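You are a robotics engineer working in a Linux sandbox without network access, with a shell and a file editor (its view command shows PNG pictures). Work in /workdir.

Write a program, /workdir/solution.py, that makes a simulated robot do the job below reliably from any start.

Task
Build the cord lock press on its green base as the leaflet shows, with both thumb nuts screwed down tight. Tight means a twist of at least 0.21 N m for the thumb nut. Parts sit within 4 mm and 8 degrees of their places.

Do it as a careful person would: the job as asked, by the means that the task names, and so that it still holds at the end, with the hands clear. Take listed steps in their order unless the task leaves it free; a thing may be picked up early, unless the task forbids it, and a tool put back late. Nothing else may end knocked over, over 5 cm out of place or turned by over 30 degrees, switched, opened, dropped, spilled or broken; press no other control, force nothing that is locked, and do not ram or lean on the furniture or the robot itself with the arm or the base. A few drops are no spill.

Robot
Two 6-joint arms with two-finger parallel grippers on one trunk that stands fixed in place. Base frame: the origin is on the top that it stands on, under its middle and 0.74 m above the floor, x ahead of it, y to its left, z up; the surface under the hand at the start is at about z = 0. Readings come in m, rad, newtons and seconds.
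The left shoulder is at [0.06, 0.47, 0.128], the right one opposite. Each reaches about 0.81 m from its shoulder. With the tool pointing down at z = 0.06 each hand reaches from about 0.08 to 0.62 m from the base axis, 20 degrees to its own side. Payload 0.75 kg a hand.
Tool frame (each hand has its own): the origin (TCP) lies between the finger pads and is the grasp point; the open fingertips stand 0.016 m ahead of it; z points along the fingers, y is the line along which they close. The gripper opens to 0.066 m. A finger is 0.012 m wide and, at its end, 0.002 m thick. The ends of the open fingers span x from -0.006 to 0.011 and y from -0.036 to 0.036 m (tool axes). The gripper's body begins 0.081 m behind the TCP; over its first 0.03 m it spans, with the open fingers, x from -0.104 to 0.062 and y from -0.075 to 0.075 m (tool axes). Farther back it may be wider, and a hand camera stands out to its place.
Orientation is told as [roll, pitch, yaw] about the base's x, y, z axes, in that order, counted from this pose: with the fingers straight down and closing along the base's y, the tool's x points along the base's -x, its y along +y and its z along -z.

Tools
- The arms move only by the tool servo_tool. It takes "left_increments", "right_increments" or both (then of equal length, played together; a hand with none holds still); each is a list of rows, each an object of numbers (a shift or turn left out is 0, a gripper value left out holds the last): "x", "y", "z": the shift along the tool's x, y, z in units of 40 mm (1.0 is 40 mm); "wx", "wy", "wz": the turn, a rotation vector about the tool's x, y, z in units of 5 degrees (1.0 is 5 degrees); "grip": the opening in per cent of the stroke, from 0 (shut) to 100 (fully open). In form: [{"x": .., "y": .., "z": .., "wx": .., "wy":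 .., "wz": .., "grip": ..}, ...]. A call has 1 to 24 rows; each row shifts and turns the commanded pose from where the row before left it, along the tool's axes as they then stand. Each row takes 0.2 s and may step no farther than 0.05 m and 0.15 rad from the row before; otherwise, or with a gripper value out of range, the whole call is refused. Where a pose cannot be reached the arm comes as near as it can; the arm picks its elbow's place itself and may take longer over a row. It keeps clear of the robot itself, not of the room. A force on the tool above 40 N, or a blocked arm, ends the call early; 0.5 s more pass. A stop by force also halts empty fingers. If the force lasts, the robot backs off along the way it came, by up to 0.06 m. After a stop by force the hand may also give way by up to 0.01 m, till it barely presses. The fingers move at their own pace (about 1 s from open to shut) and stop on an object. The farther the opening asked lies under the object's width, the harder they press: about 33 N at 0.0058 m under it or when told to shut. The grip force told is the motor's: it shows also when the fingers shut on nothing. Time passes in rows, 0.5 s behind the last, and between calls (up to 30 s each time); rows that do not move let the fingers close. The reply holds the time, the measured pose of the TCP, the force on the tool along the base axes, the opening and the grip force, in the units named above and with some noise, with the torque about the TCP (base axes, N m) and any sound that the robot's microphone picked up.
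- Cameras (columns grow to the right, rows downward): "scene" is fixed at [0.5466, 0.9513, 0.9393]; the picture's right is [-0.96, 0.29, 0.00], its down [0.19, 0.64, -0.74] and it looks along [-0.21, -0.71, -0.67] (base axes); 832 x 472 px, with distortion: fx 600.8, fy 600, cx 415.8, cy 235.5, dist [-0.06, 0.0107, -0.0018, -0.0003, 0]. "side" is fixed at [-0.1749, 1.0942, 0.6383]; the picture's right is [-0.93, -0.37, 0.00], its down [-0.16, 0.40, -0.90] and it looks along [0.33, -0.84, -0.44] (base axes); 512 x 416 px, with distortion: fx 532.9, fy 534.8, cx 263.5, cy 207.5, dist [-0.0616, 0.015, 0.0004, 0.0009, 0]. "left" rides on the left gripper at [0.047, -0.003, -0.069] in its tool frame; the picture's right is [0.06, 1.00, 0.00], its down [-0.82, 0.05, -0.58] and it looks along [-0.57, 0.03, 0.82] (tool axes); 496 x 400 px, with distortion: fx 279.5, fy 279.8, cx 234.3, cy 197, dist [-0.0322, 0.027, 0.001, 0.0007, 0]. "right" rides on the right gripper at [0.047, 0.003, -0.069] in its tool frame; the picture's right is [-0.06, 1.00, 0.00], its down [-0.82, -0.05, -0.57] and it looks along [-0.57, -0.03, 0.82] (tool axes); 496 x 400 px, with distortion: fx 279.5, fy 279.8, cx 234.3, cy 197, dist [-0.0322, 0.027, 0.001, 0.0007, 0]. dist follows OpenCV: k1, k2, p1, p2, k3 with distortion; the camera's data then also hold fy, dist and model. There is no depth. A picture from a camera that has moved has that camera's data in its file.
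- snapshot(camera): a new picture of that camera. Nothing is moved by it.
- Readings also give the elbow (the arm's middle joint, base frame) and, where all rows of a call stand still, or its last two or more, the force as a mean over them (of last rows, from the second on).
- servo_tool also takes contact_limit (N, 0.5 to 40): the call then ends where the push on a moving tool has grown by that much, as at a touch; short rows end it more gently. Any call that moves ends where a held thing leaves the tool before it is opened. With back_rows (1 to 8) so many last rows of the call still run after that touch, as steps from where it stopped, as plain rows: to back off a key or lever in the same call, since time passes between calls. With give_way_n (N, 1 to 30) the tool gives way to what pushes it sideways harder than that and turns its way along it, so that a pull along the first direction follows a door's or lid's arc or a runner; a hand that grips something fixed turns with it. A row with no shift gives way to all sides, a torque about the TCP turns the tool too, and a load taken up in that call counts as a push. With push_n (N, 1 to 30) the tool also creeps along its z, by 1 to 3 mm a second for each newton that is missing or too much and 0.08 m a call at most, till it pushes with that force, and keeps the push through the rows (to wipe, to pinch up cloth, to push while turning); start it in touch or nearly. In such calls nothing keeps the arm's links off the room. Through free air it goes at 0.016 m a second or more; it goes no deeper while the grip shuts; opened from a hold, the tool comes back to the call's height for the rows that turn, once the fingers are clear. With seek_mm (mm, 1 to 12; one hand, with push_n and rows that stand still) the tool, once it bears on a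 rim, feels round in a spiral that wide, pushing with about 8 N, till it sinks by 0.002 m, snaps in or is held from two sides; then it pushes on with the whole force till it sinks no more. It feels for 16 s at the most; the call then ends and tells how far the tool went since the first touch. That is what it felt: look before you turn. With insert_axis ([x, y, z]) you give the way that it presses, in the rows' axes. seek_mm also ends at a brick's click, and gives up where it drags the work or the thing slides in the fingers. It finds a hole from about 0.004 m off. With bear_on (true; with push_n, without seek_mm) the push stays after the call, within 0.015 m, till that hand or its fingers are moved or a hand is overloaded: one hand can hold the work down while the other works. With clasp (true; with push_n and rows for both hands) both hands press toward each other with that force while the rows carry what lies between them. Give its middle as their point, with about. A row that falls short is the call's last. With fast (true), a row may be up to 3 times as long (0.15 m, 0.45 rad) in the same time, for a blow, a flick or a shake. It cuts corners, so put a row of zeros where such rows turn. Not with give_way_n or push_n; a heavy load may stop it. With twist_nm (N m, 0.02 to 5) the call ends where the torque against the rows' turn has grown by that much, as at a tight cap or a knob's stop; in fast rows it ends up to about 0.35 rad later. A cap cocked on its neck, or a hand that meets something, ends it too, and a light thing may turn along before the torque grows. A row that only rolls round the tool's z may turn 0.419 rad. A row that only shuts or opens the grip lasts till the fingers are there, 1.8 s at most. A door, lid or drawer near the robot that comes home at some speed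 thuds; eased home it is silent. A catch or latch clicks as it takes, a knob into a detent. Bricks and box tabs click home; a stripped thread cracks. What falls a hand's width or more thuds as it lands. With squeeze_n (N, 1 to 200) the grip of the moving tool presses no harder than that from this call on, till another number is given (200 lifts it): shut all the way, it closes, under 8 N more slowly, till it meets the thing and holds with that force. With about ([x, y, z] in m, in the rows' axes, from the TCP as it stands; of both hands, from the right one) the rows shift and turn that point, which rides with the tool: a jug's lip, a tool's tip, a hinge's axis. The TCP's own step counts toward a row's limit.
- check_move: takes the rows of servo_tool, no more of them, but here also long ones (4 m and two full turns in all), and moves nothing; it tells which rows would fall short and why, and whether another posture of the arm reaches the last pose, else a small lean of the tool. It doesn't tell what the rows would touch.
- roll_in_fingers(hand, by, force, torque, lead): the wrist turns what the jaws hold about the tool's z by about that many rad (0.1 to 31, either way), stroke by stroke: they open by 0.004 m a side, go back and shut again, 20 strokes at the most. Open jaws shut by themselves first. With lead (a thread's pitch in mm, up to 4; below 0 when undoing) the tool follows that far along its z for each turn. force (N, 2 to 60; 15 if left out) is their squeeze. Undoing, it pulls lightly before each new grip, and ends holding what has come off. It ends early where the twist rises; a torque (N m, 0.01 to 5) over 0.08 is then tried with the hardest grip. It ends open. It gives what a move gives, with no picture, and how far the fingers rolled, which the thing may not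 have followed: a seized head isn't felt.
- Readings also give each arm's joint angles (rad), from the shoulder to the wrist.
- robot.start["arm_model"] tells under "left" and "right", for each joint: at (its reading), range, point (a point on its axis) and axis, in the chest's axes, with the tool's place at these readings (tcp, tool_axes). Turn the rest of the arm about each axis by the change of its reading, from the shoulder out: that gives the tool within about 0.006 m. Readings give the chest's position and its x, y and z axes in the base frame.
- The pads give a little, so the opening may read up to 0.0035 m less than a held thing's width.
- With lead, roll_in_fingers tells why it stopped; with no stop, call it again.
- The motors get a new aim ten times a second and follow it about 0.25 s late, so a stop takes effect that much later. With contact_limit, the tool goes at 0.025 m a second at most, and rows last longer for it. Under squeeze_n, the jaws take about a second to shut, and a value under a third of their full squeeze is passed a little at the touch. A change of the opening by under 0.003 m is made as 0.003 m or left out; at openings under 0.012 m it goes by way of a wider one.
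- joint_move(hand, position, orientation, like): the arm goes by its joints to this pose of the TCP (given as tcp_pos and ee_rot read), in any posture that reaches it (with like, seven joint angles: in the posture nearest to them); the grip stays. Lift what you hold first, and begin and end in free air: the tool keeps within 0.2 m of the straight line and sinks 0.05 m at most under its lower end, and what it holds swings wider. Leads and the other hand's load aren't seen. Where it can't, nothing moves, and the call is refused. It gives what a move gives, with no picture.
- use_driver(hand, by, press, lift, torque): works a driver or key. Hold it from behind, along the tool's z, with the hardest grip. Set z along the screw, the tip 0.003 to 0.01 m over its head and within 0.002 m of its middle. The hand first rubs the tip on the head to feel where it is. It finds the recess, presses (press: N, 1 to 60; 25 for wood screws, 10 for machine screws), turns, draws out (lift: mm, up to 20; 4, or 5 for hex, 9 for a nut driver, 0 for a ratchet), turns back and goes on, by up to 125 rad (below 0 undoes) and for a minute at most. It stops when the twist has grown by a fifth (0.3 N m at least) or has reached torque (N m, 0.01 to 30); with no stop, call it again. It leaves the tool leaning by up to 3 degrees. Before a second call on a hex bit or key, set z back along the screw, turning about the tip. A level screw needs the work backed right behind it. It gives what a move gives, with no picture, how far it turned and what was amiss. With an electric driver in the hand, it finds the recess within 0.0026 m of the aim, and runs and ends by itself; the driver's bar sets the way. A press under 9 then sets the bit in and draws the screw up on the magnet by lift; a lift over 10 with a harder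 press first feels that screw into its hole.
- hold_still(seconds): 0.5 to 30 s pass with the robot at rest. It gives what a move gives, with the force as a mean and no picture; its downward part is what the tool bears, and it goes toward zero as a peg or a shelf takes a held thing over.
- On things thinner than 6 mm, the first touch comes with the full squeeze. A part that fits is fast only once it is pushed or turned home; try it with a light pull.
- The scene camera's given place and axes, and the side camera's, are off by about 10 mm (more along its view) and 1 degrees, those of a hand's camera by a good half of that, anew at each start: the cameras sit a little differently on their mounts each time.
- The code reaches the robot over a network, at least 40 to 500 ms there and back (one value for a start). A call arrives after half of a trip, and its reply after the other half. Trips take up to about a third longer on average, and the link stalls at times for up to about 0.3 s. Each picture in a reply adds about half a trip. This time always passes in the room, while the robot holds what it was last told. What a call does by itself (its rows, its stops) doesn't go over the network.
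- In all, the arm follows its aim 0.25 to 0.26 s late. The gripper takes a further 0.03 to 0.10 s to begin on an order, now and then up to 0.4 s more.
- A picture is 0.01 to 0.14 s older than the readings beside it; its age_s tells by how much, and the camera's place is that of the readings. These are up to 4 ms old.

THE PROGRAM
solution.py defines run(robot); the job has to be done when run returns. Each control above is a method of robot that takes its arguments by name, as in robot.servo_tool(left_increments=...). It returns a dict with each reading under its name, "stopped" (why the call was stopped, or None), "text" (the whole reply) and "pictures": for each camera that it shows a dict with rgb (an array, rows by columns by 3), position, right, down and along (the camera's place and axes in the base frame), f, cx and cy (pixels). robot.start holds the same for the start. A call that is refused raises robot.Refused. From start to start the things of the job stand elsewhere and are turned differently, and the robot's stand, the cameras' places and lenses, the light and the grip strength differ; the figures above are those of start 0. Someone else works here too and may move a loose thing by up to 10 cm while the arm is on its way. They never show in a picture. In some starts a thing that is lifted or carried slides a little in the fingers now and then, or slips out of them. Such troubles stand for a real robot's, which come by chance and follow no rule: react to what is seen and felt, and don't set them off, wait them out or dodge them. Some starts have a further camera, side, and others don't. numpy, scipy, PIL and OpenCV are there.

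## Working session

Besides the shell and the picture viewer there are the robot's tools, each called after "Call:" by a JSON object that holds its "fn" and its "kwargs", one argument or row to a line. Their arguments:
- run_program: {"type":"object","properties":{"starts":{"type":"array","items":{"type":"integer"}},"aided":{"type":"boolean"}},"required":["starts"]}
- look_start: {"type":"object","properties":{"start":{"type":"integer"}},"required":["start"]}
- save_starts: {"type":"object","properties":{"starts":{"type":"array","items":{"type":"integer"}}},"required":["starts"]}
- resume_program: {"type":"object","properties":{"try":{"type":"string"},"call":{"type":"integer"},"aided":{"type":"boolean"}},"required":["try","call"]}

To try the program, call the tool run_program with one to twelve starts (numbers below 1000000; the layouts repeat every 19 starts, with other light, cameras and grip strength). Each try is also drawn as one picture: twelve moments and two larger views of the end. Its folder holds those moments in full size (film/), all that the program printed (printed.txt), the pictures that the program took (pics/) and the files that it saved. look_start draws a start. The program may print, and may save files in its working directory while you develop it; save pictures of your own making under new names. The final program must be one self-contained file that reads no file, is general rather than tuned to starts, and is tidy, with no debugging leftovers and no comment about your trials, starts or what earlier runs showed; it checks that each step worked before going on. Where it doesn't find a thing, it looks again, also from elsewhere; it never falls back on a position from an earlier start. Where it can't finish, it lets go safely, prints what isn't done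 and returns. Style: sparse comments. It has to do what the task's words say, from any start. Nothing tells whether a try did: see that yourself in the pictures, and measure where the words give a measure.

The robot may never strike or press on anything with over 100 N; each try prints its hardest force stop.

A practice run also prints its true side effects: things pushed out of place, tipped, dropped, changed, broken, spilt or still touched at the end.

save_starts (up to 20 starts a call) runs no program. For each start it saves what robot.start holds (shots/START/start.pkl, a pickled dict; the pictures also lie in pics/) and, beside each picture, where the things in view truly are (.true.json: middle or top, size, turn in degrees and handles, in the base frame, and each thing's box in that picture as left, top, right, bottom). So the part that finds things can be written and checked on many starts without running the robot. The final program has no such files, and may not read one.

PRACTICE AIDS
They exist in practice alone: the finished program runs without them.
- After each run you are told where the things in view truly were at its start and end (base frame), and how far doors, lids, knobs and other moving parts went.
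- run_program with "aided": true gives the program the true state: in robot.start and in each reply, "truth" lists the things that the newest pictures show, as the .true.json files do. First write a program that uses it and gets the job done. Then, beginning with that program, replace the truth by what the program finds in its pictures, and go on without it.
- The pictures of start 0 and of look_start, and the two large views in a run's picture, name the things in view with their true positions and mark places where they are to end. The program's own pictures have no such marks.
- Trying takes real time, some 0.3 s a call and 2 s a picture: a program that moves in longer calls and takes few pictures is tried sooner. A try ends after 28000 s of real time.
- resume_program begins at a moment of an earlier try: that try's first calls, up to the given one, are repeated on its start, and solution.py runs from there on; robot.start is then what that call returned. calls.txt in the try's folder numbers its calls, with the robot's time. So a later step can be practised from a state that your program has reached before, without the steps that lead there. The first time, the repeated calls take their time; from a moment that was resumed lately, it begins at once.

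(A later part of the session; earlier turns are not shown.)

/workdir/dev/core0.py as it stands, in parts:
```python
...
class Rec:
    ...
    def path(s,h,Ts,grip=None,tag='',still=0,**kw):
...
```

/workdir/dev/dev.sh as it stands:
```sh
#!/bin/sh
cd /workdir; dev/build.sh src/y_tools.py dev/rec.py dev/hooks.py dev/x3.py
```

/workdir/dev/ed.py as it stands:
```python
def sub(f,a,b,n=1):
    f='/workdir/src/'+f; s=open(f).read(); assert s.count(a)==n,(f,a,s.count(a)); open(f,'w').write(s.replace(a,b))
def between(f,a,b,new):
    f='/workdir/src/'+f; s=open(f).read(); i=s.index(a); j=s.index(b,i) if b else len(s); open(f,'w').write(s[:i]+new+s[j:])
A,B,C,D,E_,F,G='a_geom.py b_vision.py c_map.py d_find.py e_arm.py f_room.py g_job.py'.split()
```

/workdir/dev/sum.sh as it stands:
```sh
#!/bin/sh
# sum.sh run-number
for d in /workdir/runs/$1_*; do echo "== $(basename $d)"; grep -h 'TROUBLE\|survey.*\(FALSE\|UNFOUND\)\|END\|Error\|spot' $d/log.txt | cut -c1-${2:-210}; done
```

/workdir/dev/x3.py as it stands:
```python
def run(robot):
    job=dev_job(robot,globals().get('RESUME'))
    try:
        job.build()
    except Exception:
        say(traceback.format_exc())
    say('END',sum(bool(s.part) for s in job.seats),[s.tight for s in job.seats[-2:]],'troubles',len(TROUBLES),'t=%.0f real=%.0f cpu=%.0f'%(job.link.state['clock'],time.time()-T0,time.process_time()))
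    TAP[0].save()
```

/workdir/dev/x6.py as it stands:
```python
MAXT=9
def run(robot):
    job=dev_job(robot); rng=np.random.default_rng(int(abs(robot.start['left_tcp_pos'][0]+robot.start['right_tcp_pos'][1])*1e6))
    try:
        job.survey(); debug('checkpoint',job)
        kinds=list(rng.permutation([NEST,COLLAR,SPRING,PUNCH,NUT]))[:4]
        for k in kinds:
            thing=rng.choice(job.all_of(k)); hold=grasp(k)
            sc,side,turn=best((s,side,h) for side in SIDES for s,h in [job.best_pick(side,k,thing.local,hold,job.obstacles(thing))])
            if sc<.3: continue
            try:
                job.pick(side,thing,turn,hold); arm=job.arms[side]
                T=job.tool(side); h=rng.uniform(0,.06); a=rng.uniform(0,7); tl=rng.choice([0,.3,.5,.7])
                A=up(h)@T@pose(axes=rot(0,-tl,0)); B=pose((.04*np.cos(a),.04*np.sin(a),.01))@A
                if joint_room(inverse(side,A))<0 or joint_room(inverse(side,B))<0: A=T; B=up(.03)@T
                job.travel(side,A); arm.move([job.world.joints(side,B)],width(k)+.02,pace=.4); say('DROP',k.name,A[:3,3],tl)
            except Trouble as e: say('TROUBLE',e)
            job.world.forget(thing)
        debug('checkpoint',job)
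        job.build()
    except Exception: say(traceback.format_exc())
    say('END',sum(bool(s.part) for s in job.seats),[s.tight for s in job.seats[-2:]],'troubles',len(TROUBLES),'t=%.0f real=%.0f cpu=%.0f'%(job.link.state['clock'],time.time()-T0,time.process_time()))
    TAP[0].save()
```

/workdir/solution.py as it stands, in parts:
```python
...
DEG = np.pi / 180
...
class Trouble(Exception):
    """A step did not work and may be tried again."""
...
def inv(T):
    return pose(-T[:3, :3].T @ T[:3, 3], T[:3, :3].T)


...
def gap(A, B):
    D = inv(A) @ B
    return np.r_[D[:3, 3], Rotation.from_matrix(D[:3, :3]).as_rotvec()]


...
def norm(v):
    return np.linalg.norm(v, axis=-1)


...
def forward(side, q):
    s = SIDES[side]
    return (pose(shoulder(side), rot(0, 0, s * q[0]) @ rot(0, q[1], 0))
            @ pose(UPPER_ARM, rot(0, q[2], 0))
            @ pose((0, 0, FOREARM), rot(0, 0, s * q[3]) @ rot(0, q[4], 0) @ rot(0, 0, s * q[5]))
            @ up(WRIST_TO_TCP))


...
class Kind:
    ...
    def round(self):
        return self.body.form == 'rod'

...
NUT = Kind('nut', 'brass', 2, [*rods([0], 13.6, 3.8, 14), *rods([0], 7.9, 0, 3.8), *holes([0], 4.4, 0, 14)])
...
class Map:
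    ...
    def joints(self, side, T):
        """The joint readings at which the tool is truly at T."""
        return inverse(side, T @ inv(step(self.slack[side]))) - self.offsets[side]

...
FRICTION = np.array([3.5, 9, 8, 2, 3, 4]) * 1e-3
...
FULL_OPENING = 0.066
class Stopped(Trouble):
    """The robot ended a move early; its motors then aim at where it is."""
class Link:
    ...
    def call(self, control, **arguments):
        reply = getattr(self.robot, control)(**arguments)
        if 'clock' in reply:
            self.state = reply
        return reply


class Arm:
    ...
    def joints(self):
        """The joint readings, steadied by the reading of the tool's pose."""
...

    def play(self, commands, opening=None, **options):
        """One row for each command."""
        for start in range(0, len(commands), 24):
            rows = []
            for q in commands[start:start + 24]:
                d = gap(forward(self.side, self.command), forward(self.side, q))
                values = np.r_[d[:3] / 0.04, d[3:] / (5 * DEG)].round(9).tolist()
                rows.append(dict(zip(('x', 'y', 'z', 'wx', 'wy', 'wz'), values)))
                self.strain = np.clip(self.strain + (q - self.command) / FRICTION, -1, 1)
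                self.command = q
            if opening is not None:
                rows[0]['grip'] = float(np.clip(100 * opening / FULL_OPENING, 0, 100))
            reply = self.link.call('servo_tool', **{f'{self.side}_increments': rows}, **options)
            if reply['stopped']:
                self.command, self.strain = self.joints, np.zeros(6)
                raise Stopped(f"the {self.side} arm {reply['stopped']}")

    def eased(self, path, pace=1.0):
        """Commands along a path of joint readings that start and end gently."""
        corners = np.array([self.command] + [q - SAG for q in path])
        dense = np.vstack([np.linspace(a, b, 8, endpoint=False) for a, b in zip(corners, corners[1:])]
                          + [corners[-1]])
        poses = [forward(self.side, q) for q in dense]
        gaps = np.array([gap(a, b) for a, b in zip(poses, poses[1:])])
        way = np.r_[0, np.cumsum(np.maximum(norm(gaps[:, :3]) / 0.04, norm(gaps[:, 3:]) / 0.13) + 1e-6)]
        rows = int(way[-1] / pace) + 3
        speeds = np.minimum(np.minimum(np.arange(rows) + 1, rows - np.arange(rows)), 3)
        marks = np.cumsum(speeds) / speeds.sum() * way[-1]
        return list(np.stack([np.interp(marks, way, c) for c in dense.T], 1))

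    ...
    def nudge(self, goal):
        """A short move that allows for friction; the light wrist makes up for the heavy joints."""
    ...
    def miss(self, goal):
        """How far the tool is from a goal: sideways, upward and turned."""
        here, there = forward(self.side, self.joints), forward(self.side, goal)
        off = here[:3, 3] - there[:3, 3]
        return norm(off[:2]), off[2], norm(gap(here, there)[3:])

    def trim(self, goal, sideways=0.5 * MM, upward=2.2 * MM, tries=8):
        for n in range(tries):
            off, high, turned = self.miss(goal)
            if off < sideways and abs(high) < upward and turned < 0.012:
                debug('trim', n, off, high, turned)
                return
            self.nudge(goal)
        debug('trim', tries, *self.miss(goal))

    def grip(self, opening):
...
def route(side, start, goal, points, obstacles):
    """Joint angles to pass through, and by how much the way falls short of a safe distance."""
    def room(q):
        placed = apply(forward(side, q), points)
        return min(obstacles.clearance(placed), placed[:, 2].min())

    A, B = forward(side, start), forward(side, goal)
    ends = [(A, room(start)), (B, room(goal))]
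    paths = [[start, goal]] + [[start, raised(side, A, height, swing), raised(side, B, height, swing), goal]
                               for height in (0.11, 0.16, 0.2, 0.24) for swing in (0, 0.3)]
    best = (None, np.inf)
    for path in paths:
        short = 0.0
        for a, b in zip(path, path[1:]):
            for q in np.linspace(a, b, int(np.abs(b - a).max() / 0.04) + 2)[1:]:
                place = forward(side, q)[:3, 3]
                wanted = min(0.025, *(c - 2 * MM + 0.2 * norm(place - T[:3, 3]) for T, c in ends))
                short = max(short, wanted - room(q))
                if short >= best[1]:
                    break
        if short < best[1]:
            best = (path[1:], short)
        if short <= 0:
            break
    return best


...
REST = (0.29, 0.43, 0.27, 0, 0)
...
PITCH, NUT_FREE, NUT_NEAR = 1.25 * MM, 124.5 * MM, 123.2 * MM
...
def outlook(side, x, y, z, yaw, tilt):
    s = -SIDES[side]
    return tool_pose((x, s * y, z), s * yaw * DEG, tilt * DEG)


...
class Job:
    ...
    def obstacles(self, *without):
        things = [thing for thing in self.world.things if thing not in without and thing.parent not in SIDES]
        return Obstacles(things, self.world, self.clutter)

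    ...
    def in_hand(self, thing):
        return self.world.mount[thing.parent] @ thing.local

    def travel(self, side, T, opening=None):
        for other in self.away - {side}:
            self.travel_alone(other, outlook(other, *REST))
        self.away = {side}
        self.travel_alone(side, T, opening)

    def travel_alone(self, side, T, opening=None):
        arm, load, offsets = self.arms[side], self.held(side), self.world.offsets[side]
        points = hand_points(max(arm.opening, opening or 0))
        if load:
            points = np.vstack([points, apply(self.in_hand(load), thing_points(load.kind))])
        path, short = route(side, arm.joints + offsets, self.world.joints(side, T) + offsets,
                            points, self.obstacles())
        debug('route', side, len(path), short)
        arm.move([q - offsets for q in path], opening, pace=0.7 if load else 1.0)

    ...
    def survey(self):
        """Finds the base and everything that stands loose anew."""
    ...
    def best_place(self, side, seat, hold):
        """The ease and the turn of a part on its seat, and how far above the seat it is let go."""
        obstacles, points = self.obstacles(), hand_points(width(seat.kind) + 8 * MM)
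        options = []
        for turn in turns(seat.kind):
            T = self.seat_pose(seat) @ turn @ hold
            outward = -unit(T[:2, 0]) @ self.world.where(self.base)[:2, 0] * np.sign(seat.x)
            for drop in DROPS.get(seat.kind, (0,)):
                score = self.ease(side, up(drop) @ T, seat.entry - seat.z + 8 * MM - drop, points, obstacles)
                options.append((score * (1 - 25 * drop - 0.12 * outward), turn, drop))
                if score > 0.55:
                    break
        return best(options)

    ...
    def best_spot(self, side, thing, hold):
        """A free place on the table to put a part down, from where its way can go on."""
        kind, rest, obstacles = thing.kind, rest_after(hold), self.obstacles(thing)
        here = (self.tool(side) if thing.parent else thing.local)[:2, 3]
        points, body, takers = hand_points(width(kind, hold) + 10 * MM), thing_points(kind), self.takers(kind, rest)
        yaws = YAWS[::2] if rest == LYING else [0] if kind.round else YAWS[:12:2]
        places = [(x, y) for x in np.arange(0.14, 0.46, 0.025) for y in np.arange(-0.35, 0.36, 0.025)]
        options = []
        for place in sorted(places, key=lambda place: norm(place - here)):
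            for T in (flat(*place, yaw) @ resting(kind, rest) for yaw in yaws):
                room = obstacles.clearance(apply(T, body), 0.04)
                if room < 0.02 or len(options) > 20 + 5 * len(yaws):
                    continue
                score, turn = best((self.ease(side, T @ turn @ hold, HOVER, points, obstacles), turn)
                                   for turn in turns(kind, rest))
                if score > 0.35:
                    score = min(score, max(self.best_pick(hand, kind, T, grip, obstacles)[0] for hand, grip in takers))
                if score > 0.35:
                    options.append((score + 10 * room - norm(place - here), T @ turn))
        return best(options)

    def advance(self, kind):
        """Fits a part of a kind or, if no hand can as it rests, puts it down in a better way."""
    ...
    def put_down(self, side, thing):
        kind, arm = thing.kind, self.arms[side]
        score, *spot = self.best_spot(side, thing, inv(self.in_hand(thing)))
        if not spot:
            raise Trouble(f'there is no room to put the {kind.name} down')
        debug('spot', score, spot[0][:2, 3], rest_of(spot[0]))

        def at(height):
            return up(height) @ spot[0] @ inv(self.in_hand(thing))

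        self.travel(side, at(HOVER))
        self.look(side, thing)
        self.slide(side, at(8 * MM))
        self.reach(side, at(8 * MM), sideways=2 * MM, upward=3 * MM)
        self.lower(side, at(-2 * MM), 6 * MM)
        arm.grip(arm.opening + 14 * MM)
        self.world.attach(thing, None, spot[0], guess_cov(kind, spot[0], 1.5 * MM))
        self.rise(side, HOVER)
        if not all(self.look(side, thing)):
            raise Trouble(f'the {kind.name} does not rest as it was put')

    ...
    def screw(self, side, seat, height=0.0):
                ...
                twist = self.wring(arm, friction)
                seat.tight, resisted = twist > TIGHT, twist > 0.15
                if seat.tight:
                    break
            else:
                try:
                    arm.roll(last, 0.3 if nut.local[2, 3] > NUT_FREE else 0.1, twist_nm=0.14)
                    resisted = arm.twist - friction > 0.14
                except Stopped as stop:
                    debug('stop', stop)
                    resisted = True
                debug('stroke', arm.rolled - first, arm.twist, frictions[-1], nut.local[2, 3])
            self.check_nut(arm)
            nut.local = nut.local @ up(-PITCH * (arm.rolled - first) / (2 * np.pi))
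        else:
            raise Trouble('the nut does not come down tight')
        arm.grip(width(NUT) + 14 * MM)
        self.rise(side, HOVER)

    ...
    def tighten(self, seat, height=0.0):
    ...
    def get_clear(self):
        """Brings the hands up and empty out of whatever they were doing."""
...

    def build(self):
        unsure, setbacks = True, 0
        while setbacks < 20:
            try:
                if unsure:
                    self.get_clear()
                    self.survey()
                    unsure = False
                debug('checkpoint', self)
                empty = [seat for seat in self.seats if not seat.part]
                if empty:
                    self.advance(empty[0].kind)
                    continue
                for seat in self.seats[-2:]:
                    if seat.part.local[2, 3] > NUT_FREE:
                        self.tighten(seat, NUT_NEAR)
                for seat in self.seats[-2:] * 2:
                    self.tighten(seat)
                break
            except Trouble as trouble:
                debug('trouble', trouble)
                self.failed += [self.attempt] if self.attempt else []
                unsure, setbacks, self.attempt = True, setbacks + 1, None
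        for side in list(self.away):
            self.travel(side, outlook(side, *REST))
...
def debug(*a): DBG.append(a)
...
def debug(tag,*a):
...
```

```bash
cd /workdir/dev && cat > /tmp/p.py <<'EOF'
from ed import *
sub(E_,"""        reply = getattr(self.robot, control)(**arguments)
        if 'clock' in reply:""","""        try:
            reply = getattr(self.robot, control)(**arguments)
        except self.robot.Refused as refusal:
            raise Trouble(f'the robot refused: {refusal}') from refusal
        if 'clock' in reply:""")
between(E_,"    def play(self","    def eased(",'''    def row(self, start, end):
        change = gap(forward(self.side, start), forward(self.side, end))
        values = np.r_[change[:3] / 0.04, change[3:] / (5 * DEG)].round(9).tolist()
        return dict(zip(('x', 'y', 'z', 'wx', 'wy', 'wz'), values))

    def play(self, commands, opening=None, **options):
        """One row for each command."""
        for start in range(0, len(commands), 24):
            aims = np.array([self.command, *commands[start:start + 24]])
            rows = [self.row(a, b) for a, b in zip(aims, aims[1:])]
            if opening is not None:
                rows[0]['grip'] = float(np.clip(100 * opening / FULL_OPENING, 0, 100))
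            reply = self.link.call('servo_tool', **{f'{self.side}_increments': rows}, **options)
            if reply['stopped']:
                self.command, self.strain = self.joints, np.zeros(6)
                raise Stopped(f"the {self.side} arm {reply['stopped']}")
            self.command = aims[-1]
            for change in np.diff(aims, axis=0):
                self.strain = np.clip(self.strain + change / FRICTION, -1, 1)

''')
sub(E_,"""        for n in range(tries):
            off, high, turned = self.miss(goal)
            if off < sideways and abs(high) < upward and turned < 0.012:
                debug('trim', n, off, high, turned)
                return
            self.nudge(goal)
        debug('trim', tries, *self.miss(goal))
""","""        for _ in range(tries):
            off, high, turned = self.miss(goal)
            if off < sideways and abs(high) < upward and turned < 0.012:
                break
            self.nudge(goal)
        debug('trim', _, *self.miss(goal))
""")
sub(F,'''"""Joint angles to pass through, and by how much the way falls short of a safe distance."""''','''"""Joint angles to pass through: the lowest way that keeps a safe distance, else the nearest to it."""''')
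sub(F,"""    best = (None, np.inf)
""","""    chosen, least = None, np.inf
""")
sub(F,"""                if short >= best[1]:
                    break
        if short < best[1]:
            best = (path[1:], short)
        if short <= 0:
            break
    return best
""","""                if short >= least:
                    break
        if short < least:
            chosen, least = path[1:], short
        if short <= 0:
            break
    debug('route', side, len(chosen), least)
    return chosen
""")
sub(G,"""        path, short = route(side, arm.joints + offsets, self.world.joints(side, T) + offsets,
                            points, self.obstacles())
        debug('route', side, len(path), short)
""","""        path = route(side, arm.joints + offsets, self.world.joints(side, T) + offsets, points, self.obstacles())
""")
sub(G,"""                except Stopped as stop:
                    debug('stop', stop)
""","""                except Stopped:
                    debug('stop', self.link.state['stopped'])
""")
sub(G,"""        options = []
        for place in sorted(places""","""        options, dead_ends = [], []
        for place in sorted(places""")
sub(G,"""                if score > 0.35:
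                    score = min(score, max(""","""                if score > 0.35:
                    dead_ends.append((-norm(place - here), T @ turn))
                    score = min(score, max(""")
sub(G,"""                    options.append((score + 10 * room - norm(place - here), T @ turn))
        return best(options)""","""                    options.append((score + 10 * room - norm(place - here), T @ turn))
        return best(options or dead_ends)""")
sub(G,'''"""A free place on the table to put a part down, from where its way can go on."""''','''"""A free place on the table to put a part down; the score is positive if its way can go on from there."""''')
sub(G,"""        score, *spot = self.best_spot(side, thing, inv(self.in_hand(thing)))
        if not spot:""","""        spot = self.best_spot(side, thing, inv(self.in_hand(thing)))[1:]
        if not spot:""")
sub(G,"debug('spot', score, spot","debug('spot', spot")
between(G,"    def build(self):",None,'''    def assemble(self):
        for _ in range(3 * len(self.seats)):
            debug('checkpoint', self)
            empty = [seat for seat in self.seats if not seat.part]
            if not empty:
                return
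            self.advance(empty[0].kind)
        raise Trouble('the parts get no nearer to their places')

    def fasten(self):
        """Brings both nuts down before either is tightened, so that the bar stays level."""
        nuts = [seat for seat in self.seats if seat.kind is NUT]
        for seat in nuts:
            if seat.part.local[2, 3] > NUT_FREE:
                self.tighten(seat, NUT_NEAR)
        for seat in nuts * 2:
            self.tighten(seat)

    def build(self):
        self.get_clear()
        self.survey()
        self.assemble()
        self.fasten()

    def withdraw(self):
        self.get_clear()
        for side in list(self.away):
            self.travel(side, outlook(side, *REST))

    def persist(self, work, tries):
        for _ in range(tries):
            try:
                return work()
            except (Trouble, np.linalg.LinAlgError) as trouble:
                print(f'Setback: {trouble}.')
                debug('trouble', trouble)
                self.failed += [self.attempt] if self.attempt else []
                self.attempt = None

    def undone(self):
        missing = [f'a {seat.kind.name} is not fitted' for seat in self.seats if not seat.part]
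        return missing + ['a nut is not tight' for seat in self.seats
                          if seat.kind is NUT and seat.part and not seat.tight]


''')
open('/workdir/src/z_run.py','w').write('''def run(robot):
    job = Job(robot)
    try:
        job.persist(job.build, 20)
    finally:
        job.persist(job.withdraw, 3)
        undone = job.undone()
        print(f"Not done: {'; '.join(undone)}." if undone else 'The press is built and both nuts are tight.')
''')
EOF
python /tmp/p.py 2>&1 || (cp /tmp/p.py ./_p.py && python _p.py)
cd /workdir
sed -i 's/        job.build()/        job.persist(job.build,20); job.persist(job.withdraw,3)/' dev/x3.py dev/x6.py
cat > dev/final.sh <<'EOF'
#!/bin/sh
cd /workdir; cat src/[a-x]_*.py src/z_run.py | grep -v '^ *debug(' > solution.py; python -m py_compile solution.py; python -m pyflakes solution.py 2>/dev/null; grep -n debug solution.py; wc -l solution.py
EOF
chmod +x dev/final.sh; dev/final.sh; dev/dev.sh; rm -f dev/_p.py; tail -8 solution.py
```

```text
Traceback (most recent call last):
  File "/tmp/p.py", line 1, in <module>
    from ed import *
ModuleNotFoundError: No module named 'ed'
1927 solution.py
def run(robot):
    job=dev_job(robot,globals().get('RESUME'))
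    try:
        job.persist(job.build,20); job.persist(job.withdraw,3)
    except Exception:
        say(traceback.format_exc())
    say('END',sum(bool(s.part) for s in job.seats),[s.tight for s in job.seats[-2:]],'troubles',len(TROUBLES),'t=%.0f real=%.0f cpu=%.0f'%(job.link.state['clock'],time.time()-T0,time.process_time()))
    TAP[0].save()
```

Call:
{"fn": "run_program", "kwargs": {
  "starts": [26,27,28,29,30,31,32,33],
  "aided": true
}}

```text
start 26: the program ran to its end; ended at 1325 s after 904 calls; force stops 0; side effects: none; picture: runs/021_start26/film.png
truly, at the start (base frame, m): press base middle [0.345, -0.079, 0.067], turned -101.0 degrees; press nest middle [0.39, 0.063, 0.013], turned 29.0 degrees; brass punch middle [0.167, -0.153, 0.019], turned 82.0 degrees; press nest middle [0.492, 0.022, 0.013], turned 170.0 degrees; brass punch middle [0.392, -0.43, 0.019], turned 74.0 degrees; press nest middle [0.212, -0.086, 0.013], turned -28.0 degrees; brass punch middle [0.399, -0.219, 0.019], turned 68.0 degrees; stop collar middle [0.073, -0.04, 0.01], turned -131.0 degrees; return spring middle [0.443, 0.062, 0.023], turned -124.0 degrees; stop collar middle [0.475, 0.12, 0.01], turned 121.0 degrees; return spring middle [0.507, -0.214, 0.023], turned -112.0 degrees; punch plate middle [0.246, 0.042, 0.006], turned 89.0 degrees; palm bar middle [0.447, -0.1, 0.007], turned -93.0 degrees; thumb nut middle [0.445, -0.306, 0.007], turned -60.0 degrees; thumb nut middle [0.261, -0.384, 0.007], turned -34.0 degrees; large housing middle [0.27, 0.235, 0.018], turned -82.0 degrees
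truly, at the end (base frame, m): press base middle [0.344, -0.079, 0.067], turned -100.0 degrees; press nest middle [0.338, -0.115, 0.028], turned -23.0 degrees; brass punch middle [0.338, -0.115, 0.089], turned -18.0 degrees; press nest middle [0.35, -0.044, 0.028], turned -155.0 degrees; brass punch middle [0.349, -0.044, 0.089], turned 19.0 degrees; press nest middle [0.343, -0.079, 0.028], turned 54.0 degrees; brass punch middle [0.343, -0.079, 0.089], turned 88.0 degrees; stop collar middle [0.331, -0.15, 0.032], turned 159.0 degrees; return spring middle [0.355, -0.007, 0.064], turned -122.0 degrees; stop collar middle [0.356, -0.008, 0.032], turned 81.0 degrees; return spring middle [0.332, -0.15, 0.064], turned 148.0 degrees; punch plate middle [0.343, -0.079, 0.092], turned 80.0 degrees; palm bar middle [0.344, -0.078, 0.115], turned 80.0 degrees; thumb nut middle [0.331, -0.15, 0.129], turned 119.0 degrees; thumb nut middle [0.356, -0.008, 0.129], turned 130.0 degrees; large housing middle [0.245, 0.305, 0.018], turned -106.0 degrees

start 27: the program ran to its end; ended at 1477 s after 861 calls; force stops 0; side effects: none; picture: runs/021_start27/film.png
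truly, at the start (base frame, m): press base middle [0.332, -0.018, 0.067], turned -88.0 degrees; press nest middle [0.254, 0.103, 0.013], turned -112.0 degrees; brass punch middle [0.155, 0.005, 0.019], turned 31.0 degrees; press nest middle [0.423, 0.157, 0.013], turned -52.0 degrees; brass punch middle [0.094, -0.149, 0.019], turned 96.0 degrees; press nest middle [0.175, 0.173, 0.013], turned -119.0 degrees; brass punch middle [0.378, -0.233, 0.019], turned -75.0 degrees; stop collar middle [0.381, 0.224, 0.01], turned -142.0 degrees; return spring middle [0.451, 0.252, 0.023], turned -104.0 degrees; stop collar middle [0.267, 0.196, 0.01], turned -6.0 degrees; return spring middle [0.433, 0.31, 0.023], turned 92.0 degrees; punch plate middle [0.23, -0.022, 0.006], turned -88.0 degrees; palm bar middle [0.459, -0.075, 0.007], turned 80.0 degrees; thumb nut middle [0.262, -0.264, 0.007], turned 137.0 degrees; thumb nut middle [0.42, -0.351, 0.007], turned 115.0 degrees; punch holder middle [0.31, -0.17, 0.012], turned 0.0 degrees
truly, at the end (base frame, m): press base middle [0.332, -0.018, 0.067], turned -88.0 degrees; press nest middle [0.331, 0.018, 0.028], turned -79.0 degrees; brass punch middle [0.331, 0.019, 0.089], turned 95.0 degrees; press nest middle [0.333, -0.054, 0.028], turned 56.0 degrees; brass punch middle [0.332, -0.018, 0.089], turned -170.0 degrees; press nest middle [0.332, -0.018, 0.028], turned 109.0 degrees; brass punch middle [0.334, -0.054, 0.089], turned 122.0 degrees; stop collar middle [0.335, -0.09, 0.032], turned 144.0 degrees; return spring middle [0.329, 0.055, 0.064], turned -112.0 degrees; stop collar middle [0.329, 0.054, 0.032], turned 88.0 degrees; return spring middle [0.333, -0.091, 0.064], turned 38.0 degrees; punch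 plate middle [0.332, -0.017, 0.092], turned 92.0 degrees; palm bar middle [0.331, -0.018, 0.115], turned 92.0 degrees; thumb nut middle [0.335, -0.09, 0.129], turned -170.0 degrees; thumb nut middle [0.329, 0.054, 0.128], turned 48.0 degrees; large housing middle [0.245, 0.405, 0.018], turned -106.0 degrees

start 28: the program ran to its end; ended at 3014 s after 1526 calls; force stops 0; side effects: none; picture: runs/021_start28/film.png
truly, at the start (base frame, m): press base middle [0.31, -0.026, 0.067], turned 86.0 degrees; press nest middle [0.442, 0.165, 0.013], turned -94.0 degrees; brass punch middle [0.344, -0.395, 0.019], turned 168.0 degrees; press nest middle [0.416, 0.039, 0.013], turned 65.0 degrees; brass punch middle [0.174, -0.057, 0.019], turned 120.0 degrees; press nest middle [0.358, 0.203, 0.013], turned -61.0 degrees; brass punch middle [0.427, -0.233, 0.019], turned 131.0 degrees; stop collar middle [0.224, -0.08, 0.01], turned -49.0 degrees; return spring middle [0.213, 0.117, 0.023], turned 24.0 degrees; stop collar middle [0.23, -0.152, 0.01], turned -85.0 degrees; return spring middle [0.373, 0.141, 0.023], turned 5.0 degrees; punch plate middle [0.102, 0.018, 0.006], turned 78.0 degrees; palm bar middle [0.441, -0.113, 0.007], turned -77.0 degrees; thumb nut middle [0.255, -0.331, 0.007], turned -173.0 degrees; thumb nut middle [0.147, -0.17, 0.007], turned 65.0 degrees; punch holder middle [0.26, -0.22, 0.012], turned 0.0 degrees
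truly, at the end (base frame, m): press base middle [0.312, -0.027, 0.067], turned 86.0 degrees; press nest middle [0.309, -0.062, 0.028], turned 1.0 degrees; brass punch middle [0.312, -0.027, 0.089], turned -162.0 degrees; press nest middle [0.314, 0.009, 0.028], turned -43.0 degrees; brass punch middle [0.315, 0.009, 0.089], turned 10.0 degrees; press nest middle [0.312, -0.026, 0.028], turned -10.0 degrees; brass punch middle [0.309, -0.063, 0.089], turned 142.0 degrees; stop collar middle [0.317, 0.045, 0.032], turned -115.0 degrees; return spring middle [0.307, -0.1, 0.064], turned 34.0 degrees; stop collar middle [0.307, -0.099, 0.032], turned 14.0 degrees; return spring middle [0.317, 0.047, 0.064], turned 90.0 degrees; punch plate middle [0.312, -0.027, 0.092], turned 86.0 degrees; palm bar middle [0.312, -0.026, 0.115], turned 85.0 degrees; thumb nut middle [0.317, 0.045, 0.129], turned 23.0 degrees; thumb nut middle [0.307, -0.098, 0.129], turned -180.0 degrees; large housing middle [0.21, 0.44, 0.018], turned -85.0 degrees
Setback: the nest is not where it was.
Setback: the nest is not between the fingers.
Setback: the nest is not where it was.
Setback: the nest is not between the fingers.
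Setback: the nest is not between the fingers.
Setback: the nest is not between the fingers.

start 29: the program ran to its end; ended at 1671 s after 1129 calls; force stops 0; side effects: none; picture: runs/021_start29/film.png
truly, at the start (base frame, m): press base middle [0.148, -0.133, 0.067], turned -79.0 degrees; press nest middle [0.138, 0.114, 0.013], turned 112.0 degrees; brass punch middle [0.303, -0.177, 0.019], turned -11.0 degrees; press nest middle [0.244, 0.093, 0.013], turned -166.0 degrees; brass punch middle [0.192, -0.276, 0.019], turned -92.0 degrees; press nest middle [0.253, -0.023, 0.013], turned 176.0 degrees; brass punch middle [0.463, -0.171, 0.019], turned -48.0 degrees; stop collar middle [0.404, -0.154, 0.01], turned 81.0 degrees; return spring middle [0.463, 0.158, 0.023], turned 117.0 degrees; stop collar middle [0.186, 0.009, 0.01], turned 4.0 degrees; return spring middle [0.421, 0.102, 0.023], turned -138.0 degrees; punch plate middle [0.334, 0.106, 0.006], turned 102.0 degrees; palm bar middle [0.459, -0.034, 0.007], turned -91.0 degrees; thumb nut middle [0.395, -0.404, 0.007], turned 34.0 degrees; thumb nut middle [0.506, -0.391, 0.007], turned 63.0 degrees; punch holder middle [0.31, -0.27, 0.012], turned 0.0 degrees
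truly, at the end (base frame, m): press base middle [0.12, -0.116, 0.067], turned -104.0 degrees; press nest middle [0.129, -0.081, 0.028], turned -172.0 degrees; brass punch middle [0.304, -0.237, 0.008], turned 90.0 degrees; press nest middle [0.112, -0.15, 0.028], turned 54.0 degrees; brass punch middle [0.12, -0.115, 0.089], turned -50.0 degrees; press nest middle [0.12, -0.115, 0.028], turned -167.0 degrees; brass punch middle [0.112, -0.151, 0.089], turned -149.0 degrees; stop collar middle [0.103, -0.185, 0.032], turned 151.0 degrees; return spring middle [0.102, -0.187, 0.064], turned 173.0 degrees; stop collar middle [0.138, -0.046, 0.032], turned 36.0 degrees; return spring middle [0.138, -0.045, 0.064], turned -126.0 degrees; punch plate middle [0.12, -0.115, 0.092], turned 76.0 degrees; palm bar middle [0.12, -0.116, 0.115], turned -105.0 degrees; thumb nut middle [0.103, -0.185, 0.13], turned -64.0 degrees; thumb nut middle [0.138, -0.046, 0.128], turned -27.0 degrees; large housing middle [0.26, 0.39, 0.018], turned -85.0 degrees
Setback: the nest is not where it was.
Setback: the nest sits badly in the fingers.
Setback: the nut is not between the fingers.

start 30: the program ran to its end; ended at 1203 s after 867 calls; force stops 0; side effects: none; picture: runs/021_start30/film.png
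truly, at the start (base frame, m): press base middle [0.355, -0.107, 0.067], turned -100.0 degrees; press nest middle [0.209, -0.182, 0.013], turned 17.0 degrees; brass punch middle [0.27, -0.349, 0.019], turned 104.0 degrees; press nest middle [0.114, 0.036, 0.013], turned 10.0 degrees; brass punch middle [0.403, -0.378, 0.019], turned 12.0 degrees; press nest middle [0.24, 0.091, 0.013], turned -83.0 degrees; brass punch middle [0.455, 0.014, 0.019], turned -87.0 degrees; stop collar middle [0.464, 0.095, 0.01], turned 88.0 degrees; return spring middle [0.186, 0.112, 0.023], turned 24.0 degrees; stop collar middle [0.327, 0.065, 0.01], turned -123.0 degrees; return spring middle [0.439, -0.325, 0.023], turned -3.0 degrees; punch plate middle [0.161, -0.088, 0.006], turned -174.0 degrees; palm bar middle [0.472, -0.132, 0.007], turned 74.0 degrees; thumb nut middle [0.353, -0.4, 0.007], turned 164.0 degrees; thumb nut middle [0.473, -0.265, 0.007], turned -51.0 degrees; large housing middle [0.27, 0.235, 0.018], turned -82.0 degrees
truly, at the end (base frame, m): press base middle [0.35, -0.106, 0.067], turned -95.0 degrees; press nest middle [0.354, -0.07, 0.028], turned -94.0 degrees; brass punch middle [0.354, -0.07, 0.089], turned -162.0 degrees; press nest middle [0.35, -0.106, 0.028], turned -10.0 degrees; brass punch middle [0.346, -0.142, 0.089], turned -128.0 degrees; press nest middle [0.347, -0.142, 0.028], turned 62.0 degrees; brass punch middle [0.351, -0.105, 0.089], turned 158.0 degrees; stop collar middle [0.344, -0.178, 0.032], turned 112.0 degrees; return spring middle [0.356, -0.034, 0.064], turned 78.0 degrees; stop collar middle [0.356, -0.034, 0.032], turned -68.0 degrees; return spring middle [0.343, -0.179, 0.064], turned -163.0 degrees; punch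 plate middle [0.35, -0.106, 0.092], turned 84.0 degrees; palm bar middle [0.35, -0.106, 0.115], turned 84.0 degrees; thumb nut middle [0.343, -0.178, 0.128], turned -27.0 degrees; thumb nut middle [0.357, -0.034, 0.129], turned 111.0 degrees; large housing middle [0.26, 0.39, 0.018], turned -85.0 degrees
Setback: the nut is not between the fingers.

start 31: the program ran to its end; ended at 1183 s after 739 calls; force stops 0; side effects: pr nut1 is still touched; picture: runs/021_start31/film.png
truly, at the start (base frame, m): press base middle [0.34, 0.024, 0.067], turned -95.0 degrees; press nest middle [0.392, 0.253, 0.013], turned 174.0 degrees; brass punch middle [0.191, -0.129, 0.019], turned -87.0 degrees; press nest middle [0.248, 0.014, 0.013], turned -90.0 degrees; brass punch middle [0.427, -0.034, 0.019], turned -31.0 degrees; press nest middle [0.393, 0.321, 0.013], turned -93.0 degrees; brass punch middle [0.203, -0.062, 0.019], turned 92.0 degrees; stop collar middle [0.202, 0.305, 0.01], turned -31.0 degrees; return spring middle [0.496, 0.244, 0.023], turned 143.0 degrees; stop collar middle [0.339, 0.226, 0.01], turned -48.0 degrees; return spring middle [0.481, -0.109, 0.023], turned -5.0 degrees; punch plate middle [0.156, 0.159, 0.006], turned -142.0 degrees; palm bar middle [0.483, 0.01, 0.007], turned -86.0 degrees; thumb nut middle [0.451, -0.198, 0.007], turned -78.0 degrees; thumb nut middle [0.131, -0.074, 0.007], turned 40.0 degrees; punch holder middle [0.31, -0.12, 0.012], turned 0.0 degrees
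truly, at the end (base frame, m): press base middle [0.342, 0.02, 0.067], turned -99.0 degrees; press nest middle [0.336, -0.015, 0.028], turned 61.0 degrees; brass punch middle [0.337, -0.017, 0.089], turned 176.0 degrees; press nest middle [0.342, 0.021, 0.028], turned 36.0 degrees; brass punch middle [0.342, 0.019, 0.089], turned -42.0 degrees; press nest middle [0.347, 0.055, 0.028], turned 138.0 degrees; brass punch middle [0.347, 0.056, 0.089], turned 174.0 degrees; stop collar middle [0.352, 0.091, 0.032], turned -174.0 degrees; return spring middle [0.352, 0.093, 0.064], turned -166.0 degrees; stop collar middle [0.331, -0.051, 0.032], turned 2.0 degrees; return spring middle [0.331, -0.052, 0.064], turned 140.0 degrees; punch plate middle [0.342, 0.019, 0.092], turned 82.0 degrees; palm bar middle [0.342, 0.021, 0.115], turned -99.0 degrees; thumb nut middle [0.442, -0.197, 0.192], turned 0.0 degrees; thumb nut middle [0.331, -0.051, 0.13], turned -7.0 degrees; punch holder middle [0.31, -0.12, 0.012], turned 0.0 degrees
Setback: the right arm stopped in row 6 (right hand): the held thing left the tool; the commanded pose is now the measured one.
Setback: there is no room to put the nut down.
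Setback: there is no room to put the nut down.
Setback: there is no room to put the nut down.
Setback: there is no room to put the nut down.
Setback: there is no room to put the nut down.
Setback: there is no room to put the nut down.

start 32: the program ran to its end; ended at 1844 s after 1115 calls; force stops 0; side effects: none; picture: runs/021_start32/film.png
truly, at the start (base frame, m): press base middle [0.347, -0.124, 0.067], turned -87.0 degrees; press nest middle [0.295, 0.172, 0.013], turned 38.0 degrees; brass punch middle [0.298, 0.076, 0.019], turned -23.0 degrees; press nest middle [0.196, -0.217, 0.013], turned 90.0 degrees; brass punch middle [0.153, -0.233, 0.019], turned 131.0 degrees; press nest middle [0.355, 0.099, 0.013], turned -150.0 degrees; brass punch middle [0.353, 0.016, 0.019], turned 100.0 degrees; stop collar middle [0.402, 0.03, 0.01], turned -94.0 degrees; return spring middle [0.149, 0.007, 0.023], turned -104.0 degrees; stop collar middle [0.435, 0.123, 0.01], turned -33.0 degrees; return spring middle [0.444, -0.237, 0.023], turned -81.0 degrees; punch plate middle [0.165, -0.071, 0.006], turned -5.0 degrees; palm bar middle [0.459, -0.036, 0.007], turned -91.0 degrees; thumb nut middle [0.454, -0.423, 0.007], turned 118.0 degrees; thumb nut middle [0.18, -0.147, 0.007], turned 19.0 degrees; punch holder middle [0.31, -0.27, 0.012], turned 0.0 degrees
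truly, at the end (base frame, m): press base middle [0.342, -0.123, 0.067], turned -83.0 degrees; press nest middle [0.338, -0.087, 0.028], turned 45.0 degrees; brass punch middle [0.341, -0.122, 0.089], turned 15.0 degrees; press nest middle [0.342, -0.123, 0.028], turned -56.0 degrees; brass punch middle [0.337, -0.087, 0.089], turned -57.0 degrees; press nest middle [0.345, -0.158, 0.028], turned 37.0 degrees; brass punch middle [0.345, -0.158, 0.089], turned 88.0 degrees; stop collar middle [0.349, -0.195, 0.032], turned -119.0 degrees; return spring middle [0.348, -0.195, 0.064], turned 118.0 degrees; stop collar middle [0.333, -0.051, 0.032], turned -26.0 degrees; return spring middle [0.334, -0.05, 0.064], turned -105.0 degrees; punch plate middle [0.341, -0.123, 0.092], turned -83.0 degrees; palm bar middle [0.341, -0.123, 0.115], turned 97.0 degrees; thumb nut middle [0.333, -0.052, 0.129], turned -50.0 degrees; thumb nut middle [0.35, -0.195, 0.129], turned 38.0 degrees; large housing middle [0.26, 0.39, 0.018], turned -85.0 degrees
Setback: the nest sits badly in the fingers.
Setback: the nut is not between the fingers.
Setback: the fingers do not hold the nut.

start 33: the program ran to its end; ended at 1473 s after 865 calls; force stops 0; side effects: none; picture: runs/021_start33/film.png
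truly, at the start (base frame, m): press base middle [0.299, -0.127, 0.067], turned -90.0 degrees; press nest middle [0.376, 0.155, 0.013], turned -140.0 degrees; brass punch middle [0.394, -0.295, 0.019], turned 141.0 degrees; press nest middle [0.386, -0.244, 0.013], turned -130.0 degrees; brass punch middle [0.155, -0.216, 0.019], turned 134.0 degrees; press nest middle [0.423, 0.101, 0.013], turned -166.0 degrees; brass punch middle [0.144, -0.274, 0.019], turned -68.0 degrees; stop collar middle [0.237, 0.007, 0.01], turned 37.0 degrees; return spring middle [0.365, 0.037, 0.023], turned -147.0 degrees; stop collar middle [0.199, -0.19, 0.01], turned 124.0 degrees; return spring middle [0.287, 0.07, 0.023], turned -10.0 degrees; punch plate middle [0.124, -0.089, 0.006], turned 2.0 degrees; palm bar middle [0.451, -0.13, 0.007], turned -93.0 degrees; thumb nut middle [0.091, -0.178, 0.007], turned -106.0 degrees; thumb nut middle [0.255, -0.349, 0.007], turned -95.0 degrees; large spring middle [0.38, 0.425, 0.021], turned -90.0 degrees
truly, at the end (base frame, m): press base middle [0.298, -0.127, 0.067], turned -89.0 degrees; press nest middle [0.297, -0.091, 0.028], turned -38.0 degrees; press nest middle [0.298, -0.127, 0.028], turned -25.0 degrees; brass punch middle [0.299, -0.163, 0.089], turned -62.0 degrees; press nest middle [0.299, -0.162, 0.028], turned 33.0 degrees; brass punch middle [0.298, -0.126, 0.089], turned 140.0 degrees; stop collar middle [0.299, -0.198, 0.032], turned 158.0 degrees; return spring middle [0.298, -0.2, 0.064], turned -66.0 degrees; stop collar middle [0.296, -0.054, 0.032], turned 109.0 degrees; return spring middle [0.296, -0.054, 0.064], turned 69.0 degrees; punch plate middle [0.297, -0.126, 0.092], turned 91.0 degrees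; palm bar middle [0.297, -0.126, 0.115], turned -89.0 degrees; thumb nut middle [0.299, -0.199, 0.129], turned -105.0 degrees; thumb nut middle [0.296, -0.055, 0.128], turned 150.0 degrees; large housing middle [0.21, 0.39, 0.018], turned -85.0 degrees; spring peg bar middle [0.38, 0.425, 0.009], turned -90.0 degrees
```

```bash
cd /workdir && dev/sum.sh 021 200; cat runs/021_start29/printed.txt | head; ls runs/021_start29
```

```text
== 021_start26
[904] END 14 [np.True_, np.True_] troubles 0 t=1325 real=2353 cpu=141
== 021_start27
[605] spot [ 0.19 -0.07] 0
[861] END 14 [np.True_, np.True_] troubles 0 t=1477 real=2493 cpu=152
== 021_start28
[42] survey 10 clutter 1801 FALSE spring [0.35 0.12 0.02] FALSE spring [0.19 0.11 0.02] FALSE nest [0.34 0.18 0.01] FALSE nest [0.42 0.14 0.01] FALSE nest [0.39 0.01 0.01] FALSE punch [ 0.14 -0.06  0.
[109] TROUBLE the nest is not where it was
[193] survey 10 clutter 1902 FALSE spring [0.36 0.12 0.02] FALSE spring [0.19 0.11 0.02] FALSE nest [0.39 0.02 0.01] FALSE plate [0.07 0.02 0.01] FALSE collar [ 0.19 -0.16  0.01] FALSE holder [0.43 0.
[201] TROUBLE the nest is not between the fingers
[303] survey 13 clutter 1707 FALSE spring [0.36 0.13 0.02] FALSE spring [0.2  0.11 0.02] FALSE plate [0.08 0.02 0.01] FALSE collar [ 0.2  -0.16  0.01] FALSE nest [0.4  0.02 0.01] FALSE holder [0.43 0.
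[305] TROUBLE the nest is not where it was
[408] survey 9 clutter 1786 FALSE spring [0.36 0.13 0.02] FALSE spring [0.2  0.11 0.02] FALSE plate [0.09 0.02 0.01] FALSE nest [0.41 0.03 0.01] FALSE collar [ 0.21 -0.16  0.01] FALSE collar [0.19 0.3
[417] TROUBLE the nest is not between the fingers
[520] survey 14 clutter 1871 FALSE plate [0.09 0.02 0.  ] FALSE collar [ 0.22 -0.16  0.01] FALSE nut [ 0.14 -0.18  0.01] FALSE punch [ 0.17 -0.07  0.02] FALSE nest [0.41 0.03 0.01] FALSE nut [ 0.23 -0
[528] TROUBLE the nest is not between the fingers
[625] survey 16 clutter 1665 FALSE collar [ 0.21 -0.16  0.01] FALSE nut [ 0.23 -0.33  0.01] FALSE collar [ 0.22 -0.1   0.01] FALSE nut [ 0.13 -0.18  0.01] FALSE nest [0.41 0.03 0.01] FALSE punch [ 0.1
[633] TROUBLE the nest is not between the fingers
[724] spot [0.41 0.06] 1
[747] spot [0.21 0.05] 0
[1260] spot [ 0.19 -0.07] 0
[1526] END 14 [np.True_, np.True_] troubles 6 t=3014 real=5356 cpu=1679
== 021_start29
[118] TROUBLE the nest is not where it was
[196] TROUBLE the nest sits badly in the fingers
[201] spot [0.17 0.13] 0
[440] spot [0.27 0.05] 0
[802] TROUBLE the nut is not between the fingers
[857] survey 17 clutter 1384 UNFOUND brass punch [0.304, -0.237, 0.008] yaw 90.0 tilt 81
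[1129] END 14 [np.True_, np.True_] troubles 3 t=1671 real=2927 cpu=377
== 021_start30
[677] TROUBLE the nut is not between the fingers
[867] END 14 [np.True_, np.True_] troubles 1 t=1204 real=2280 cpu=158
== 021_start31
[627] TROUBLE the right arm stopped in row 6 (right hand): the held thing left the tool; the commanded pose is now the measured one
[701] spot [ 0.44 -0.21] 1
[733] TROUBLE there is no room to put the nut down
[738] TROUBLE there is no room to put the nut down
[739] TROUBLE there is no room to put the nut down
[739] TROUBLE there is no room to put the nut down
[739] TROUBLE there is no room to put the nut down
[739] TROUBLE there is no room to put the nut down
    if len(TROUBLES)>MAXT: raise KeyError('too many')
KeyError: 'too many'
[739] END 13 [False, False] troubles 7 t=1182 real=2091 cpu=199
== 021_start32
[101] TROUBLE the nest sits badly in the fingers
[106] spot [0.36 0.08] 0
[720] TROUBLE the nut is not between the fingers
[954] TROUBLE the fingers do not hold the nut
[1115] END 14 [np.True_, np.True_] troubles 3 t=1844 real=3090 cpu=226
== 021_start33
[122] spot [0.34 0.1 ] 0
[502] spot [ 0.41 -0.15] 0
[865] END 14 [np.True_, np.True_] troubles 0 t=1473 real=2482 cpu=159
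Setback: the nest is not where it was.
Setback: the nest sits badly in the fingers.
Setback: the nut is not between the fingers.
calls.txt
ck
film
film.png
log.txt
ov
pics
printed.txt
rec.pkl
solution.py
```

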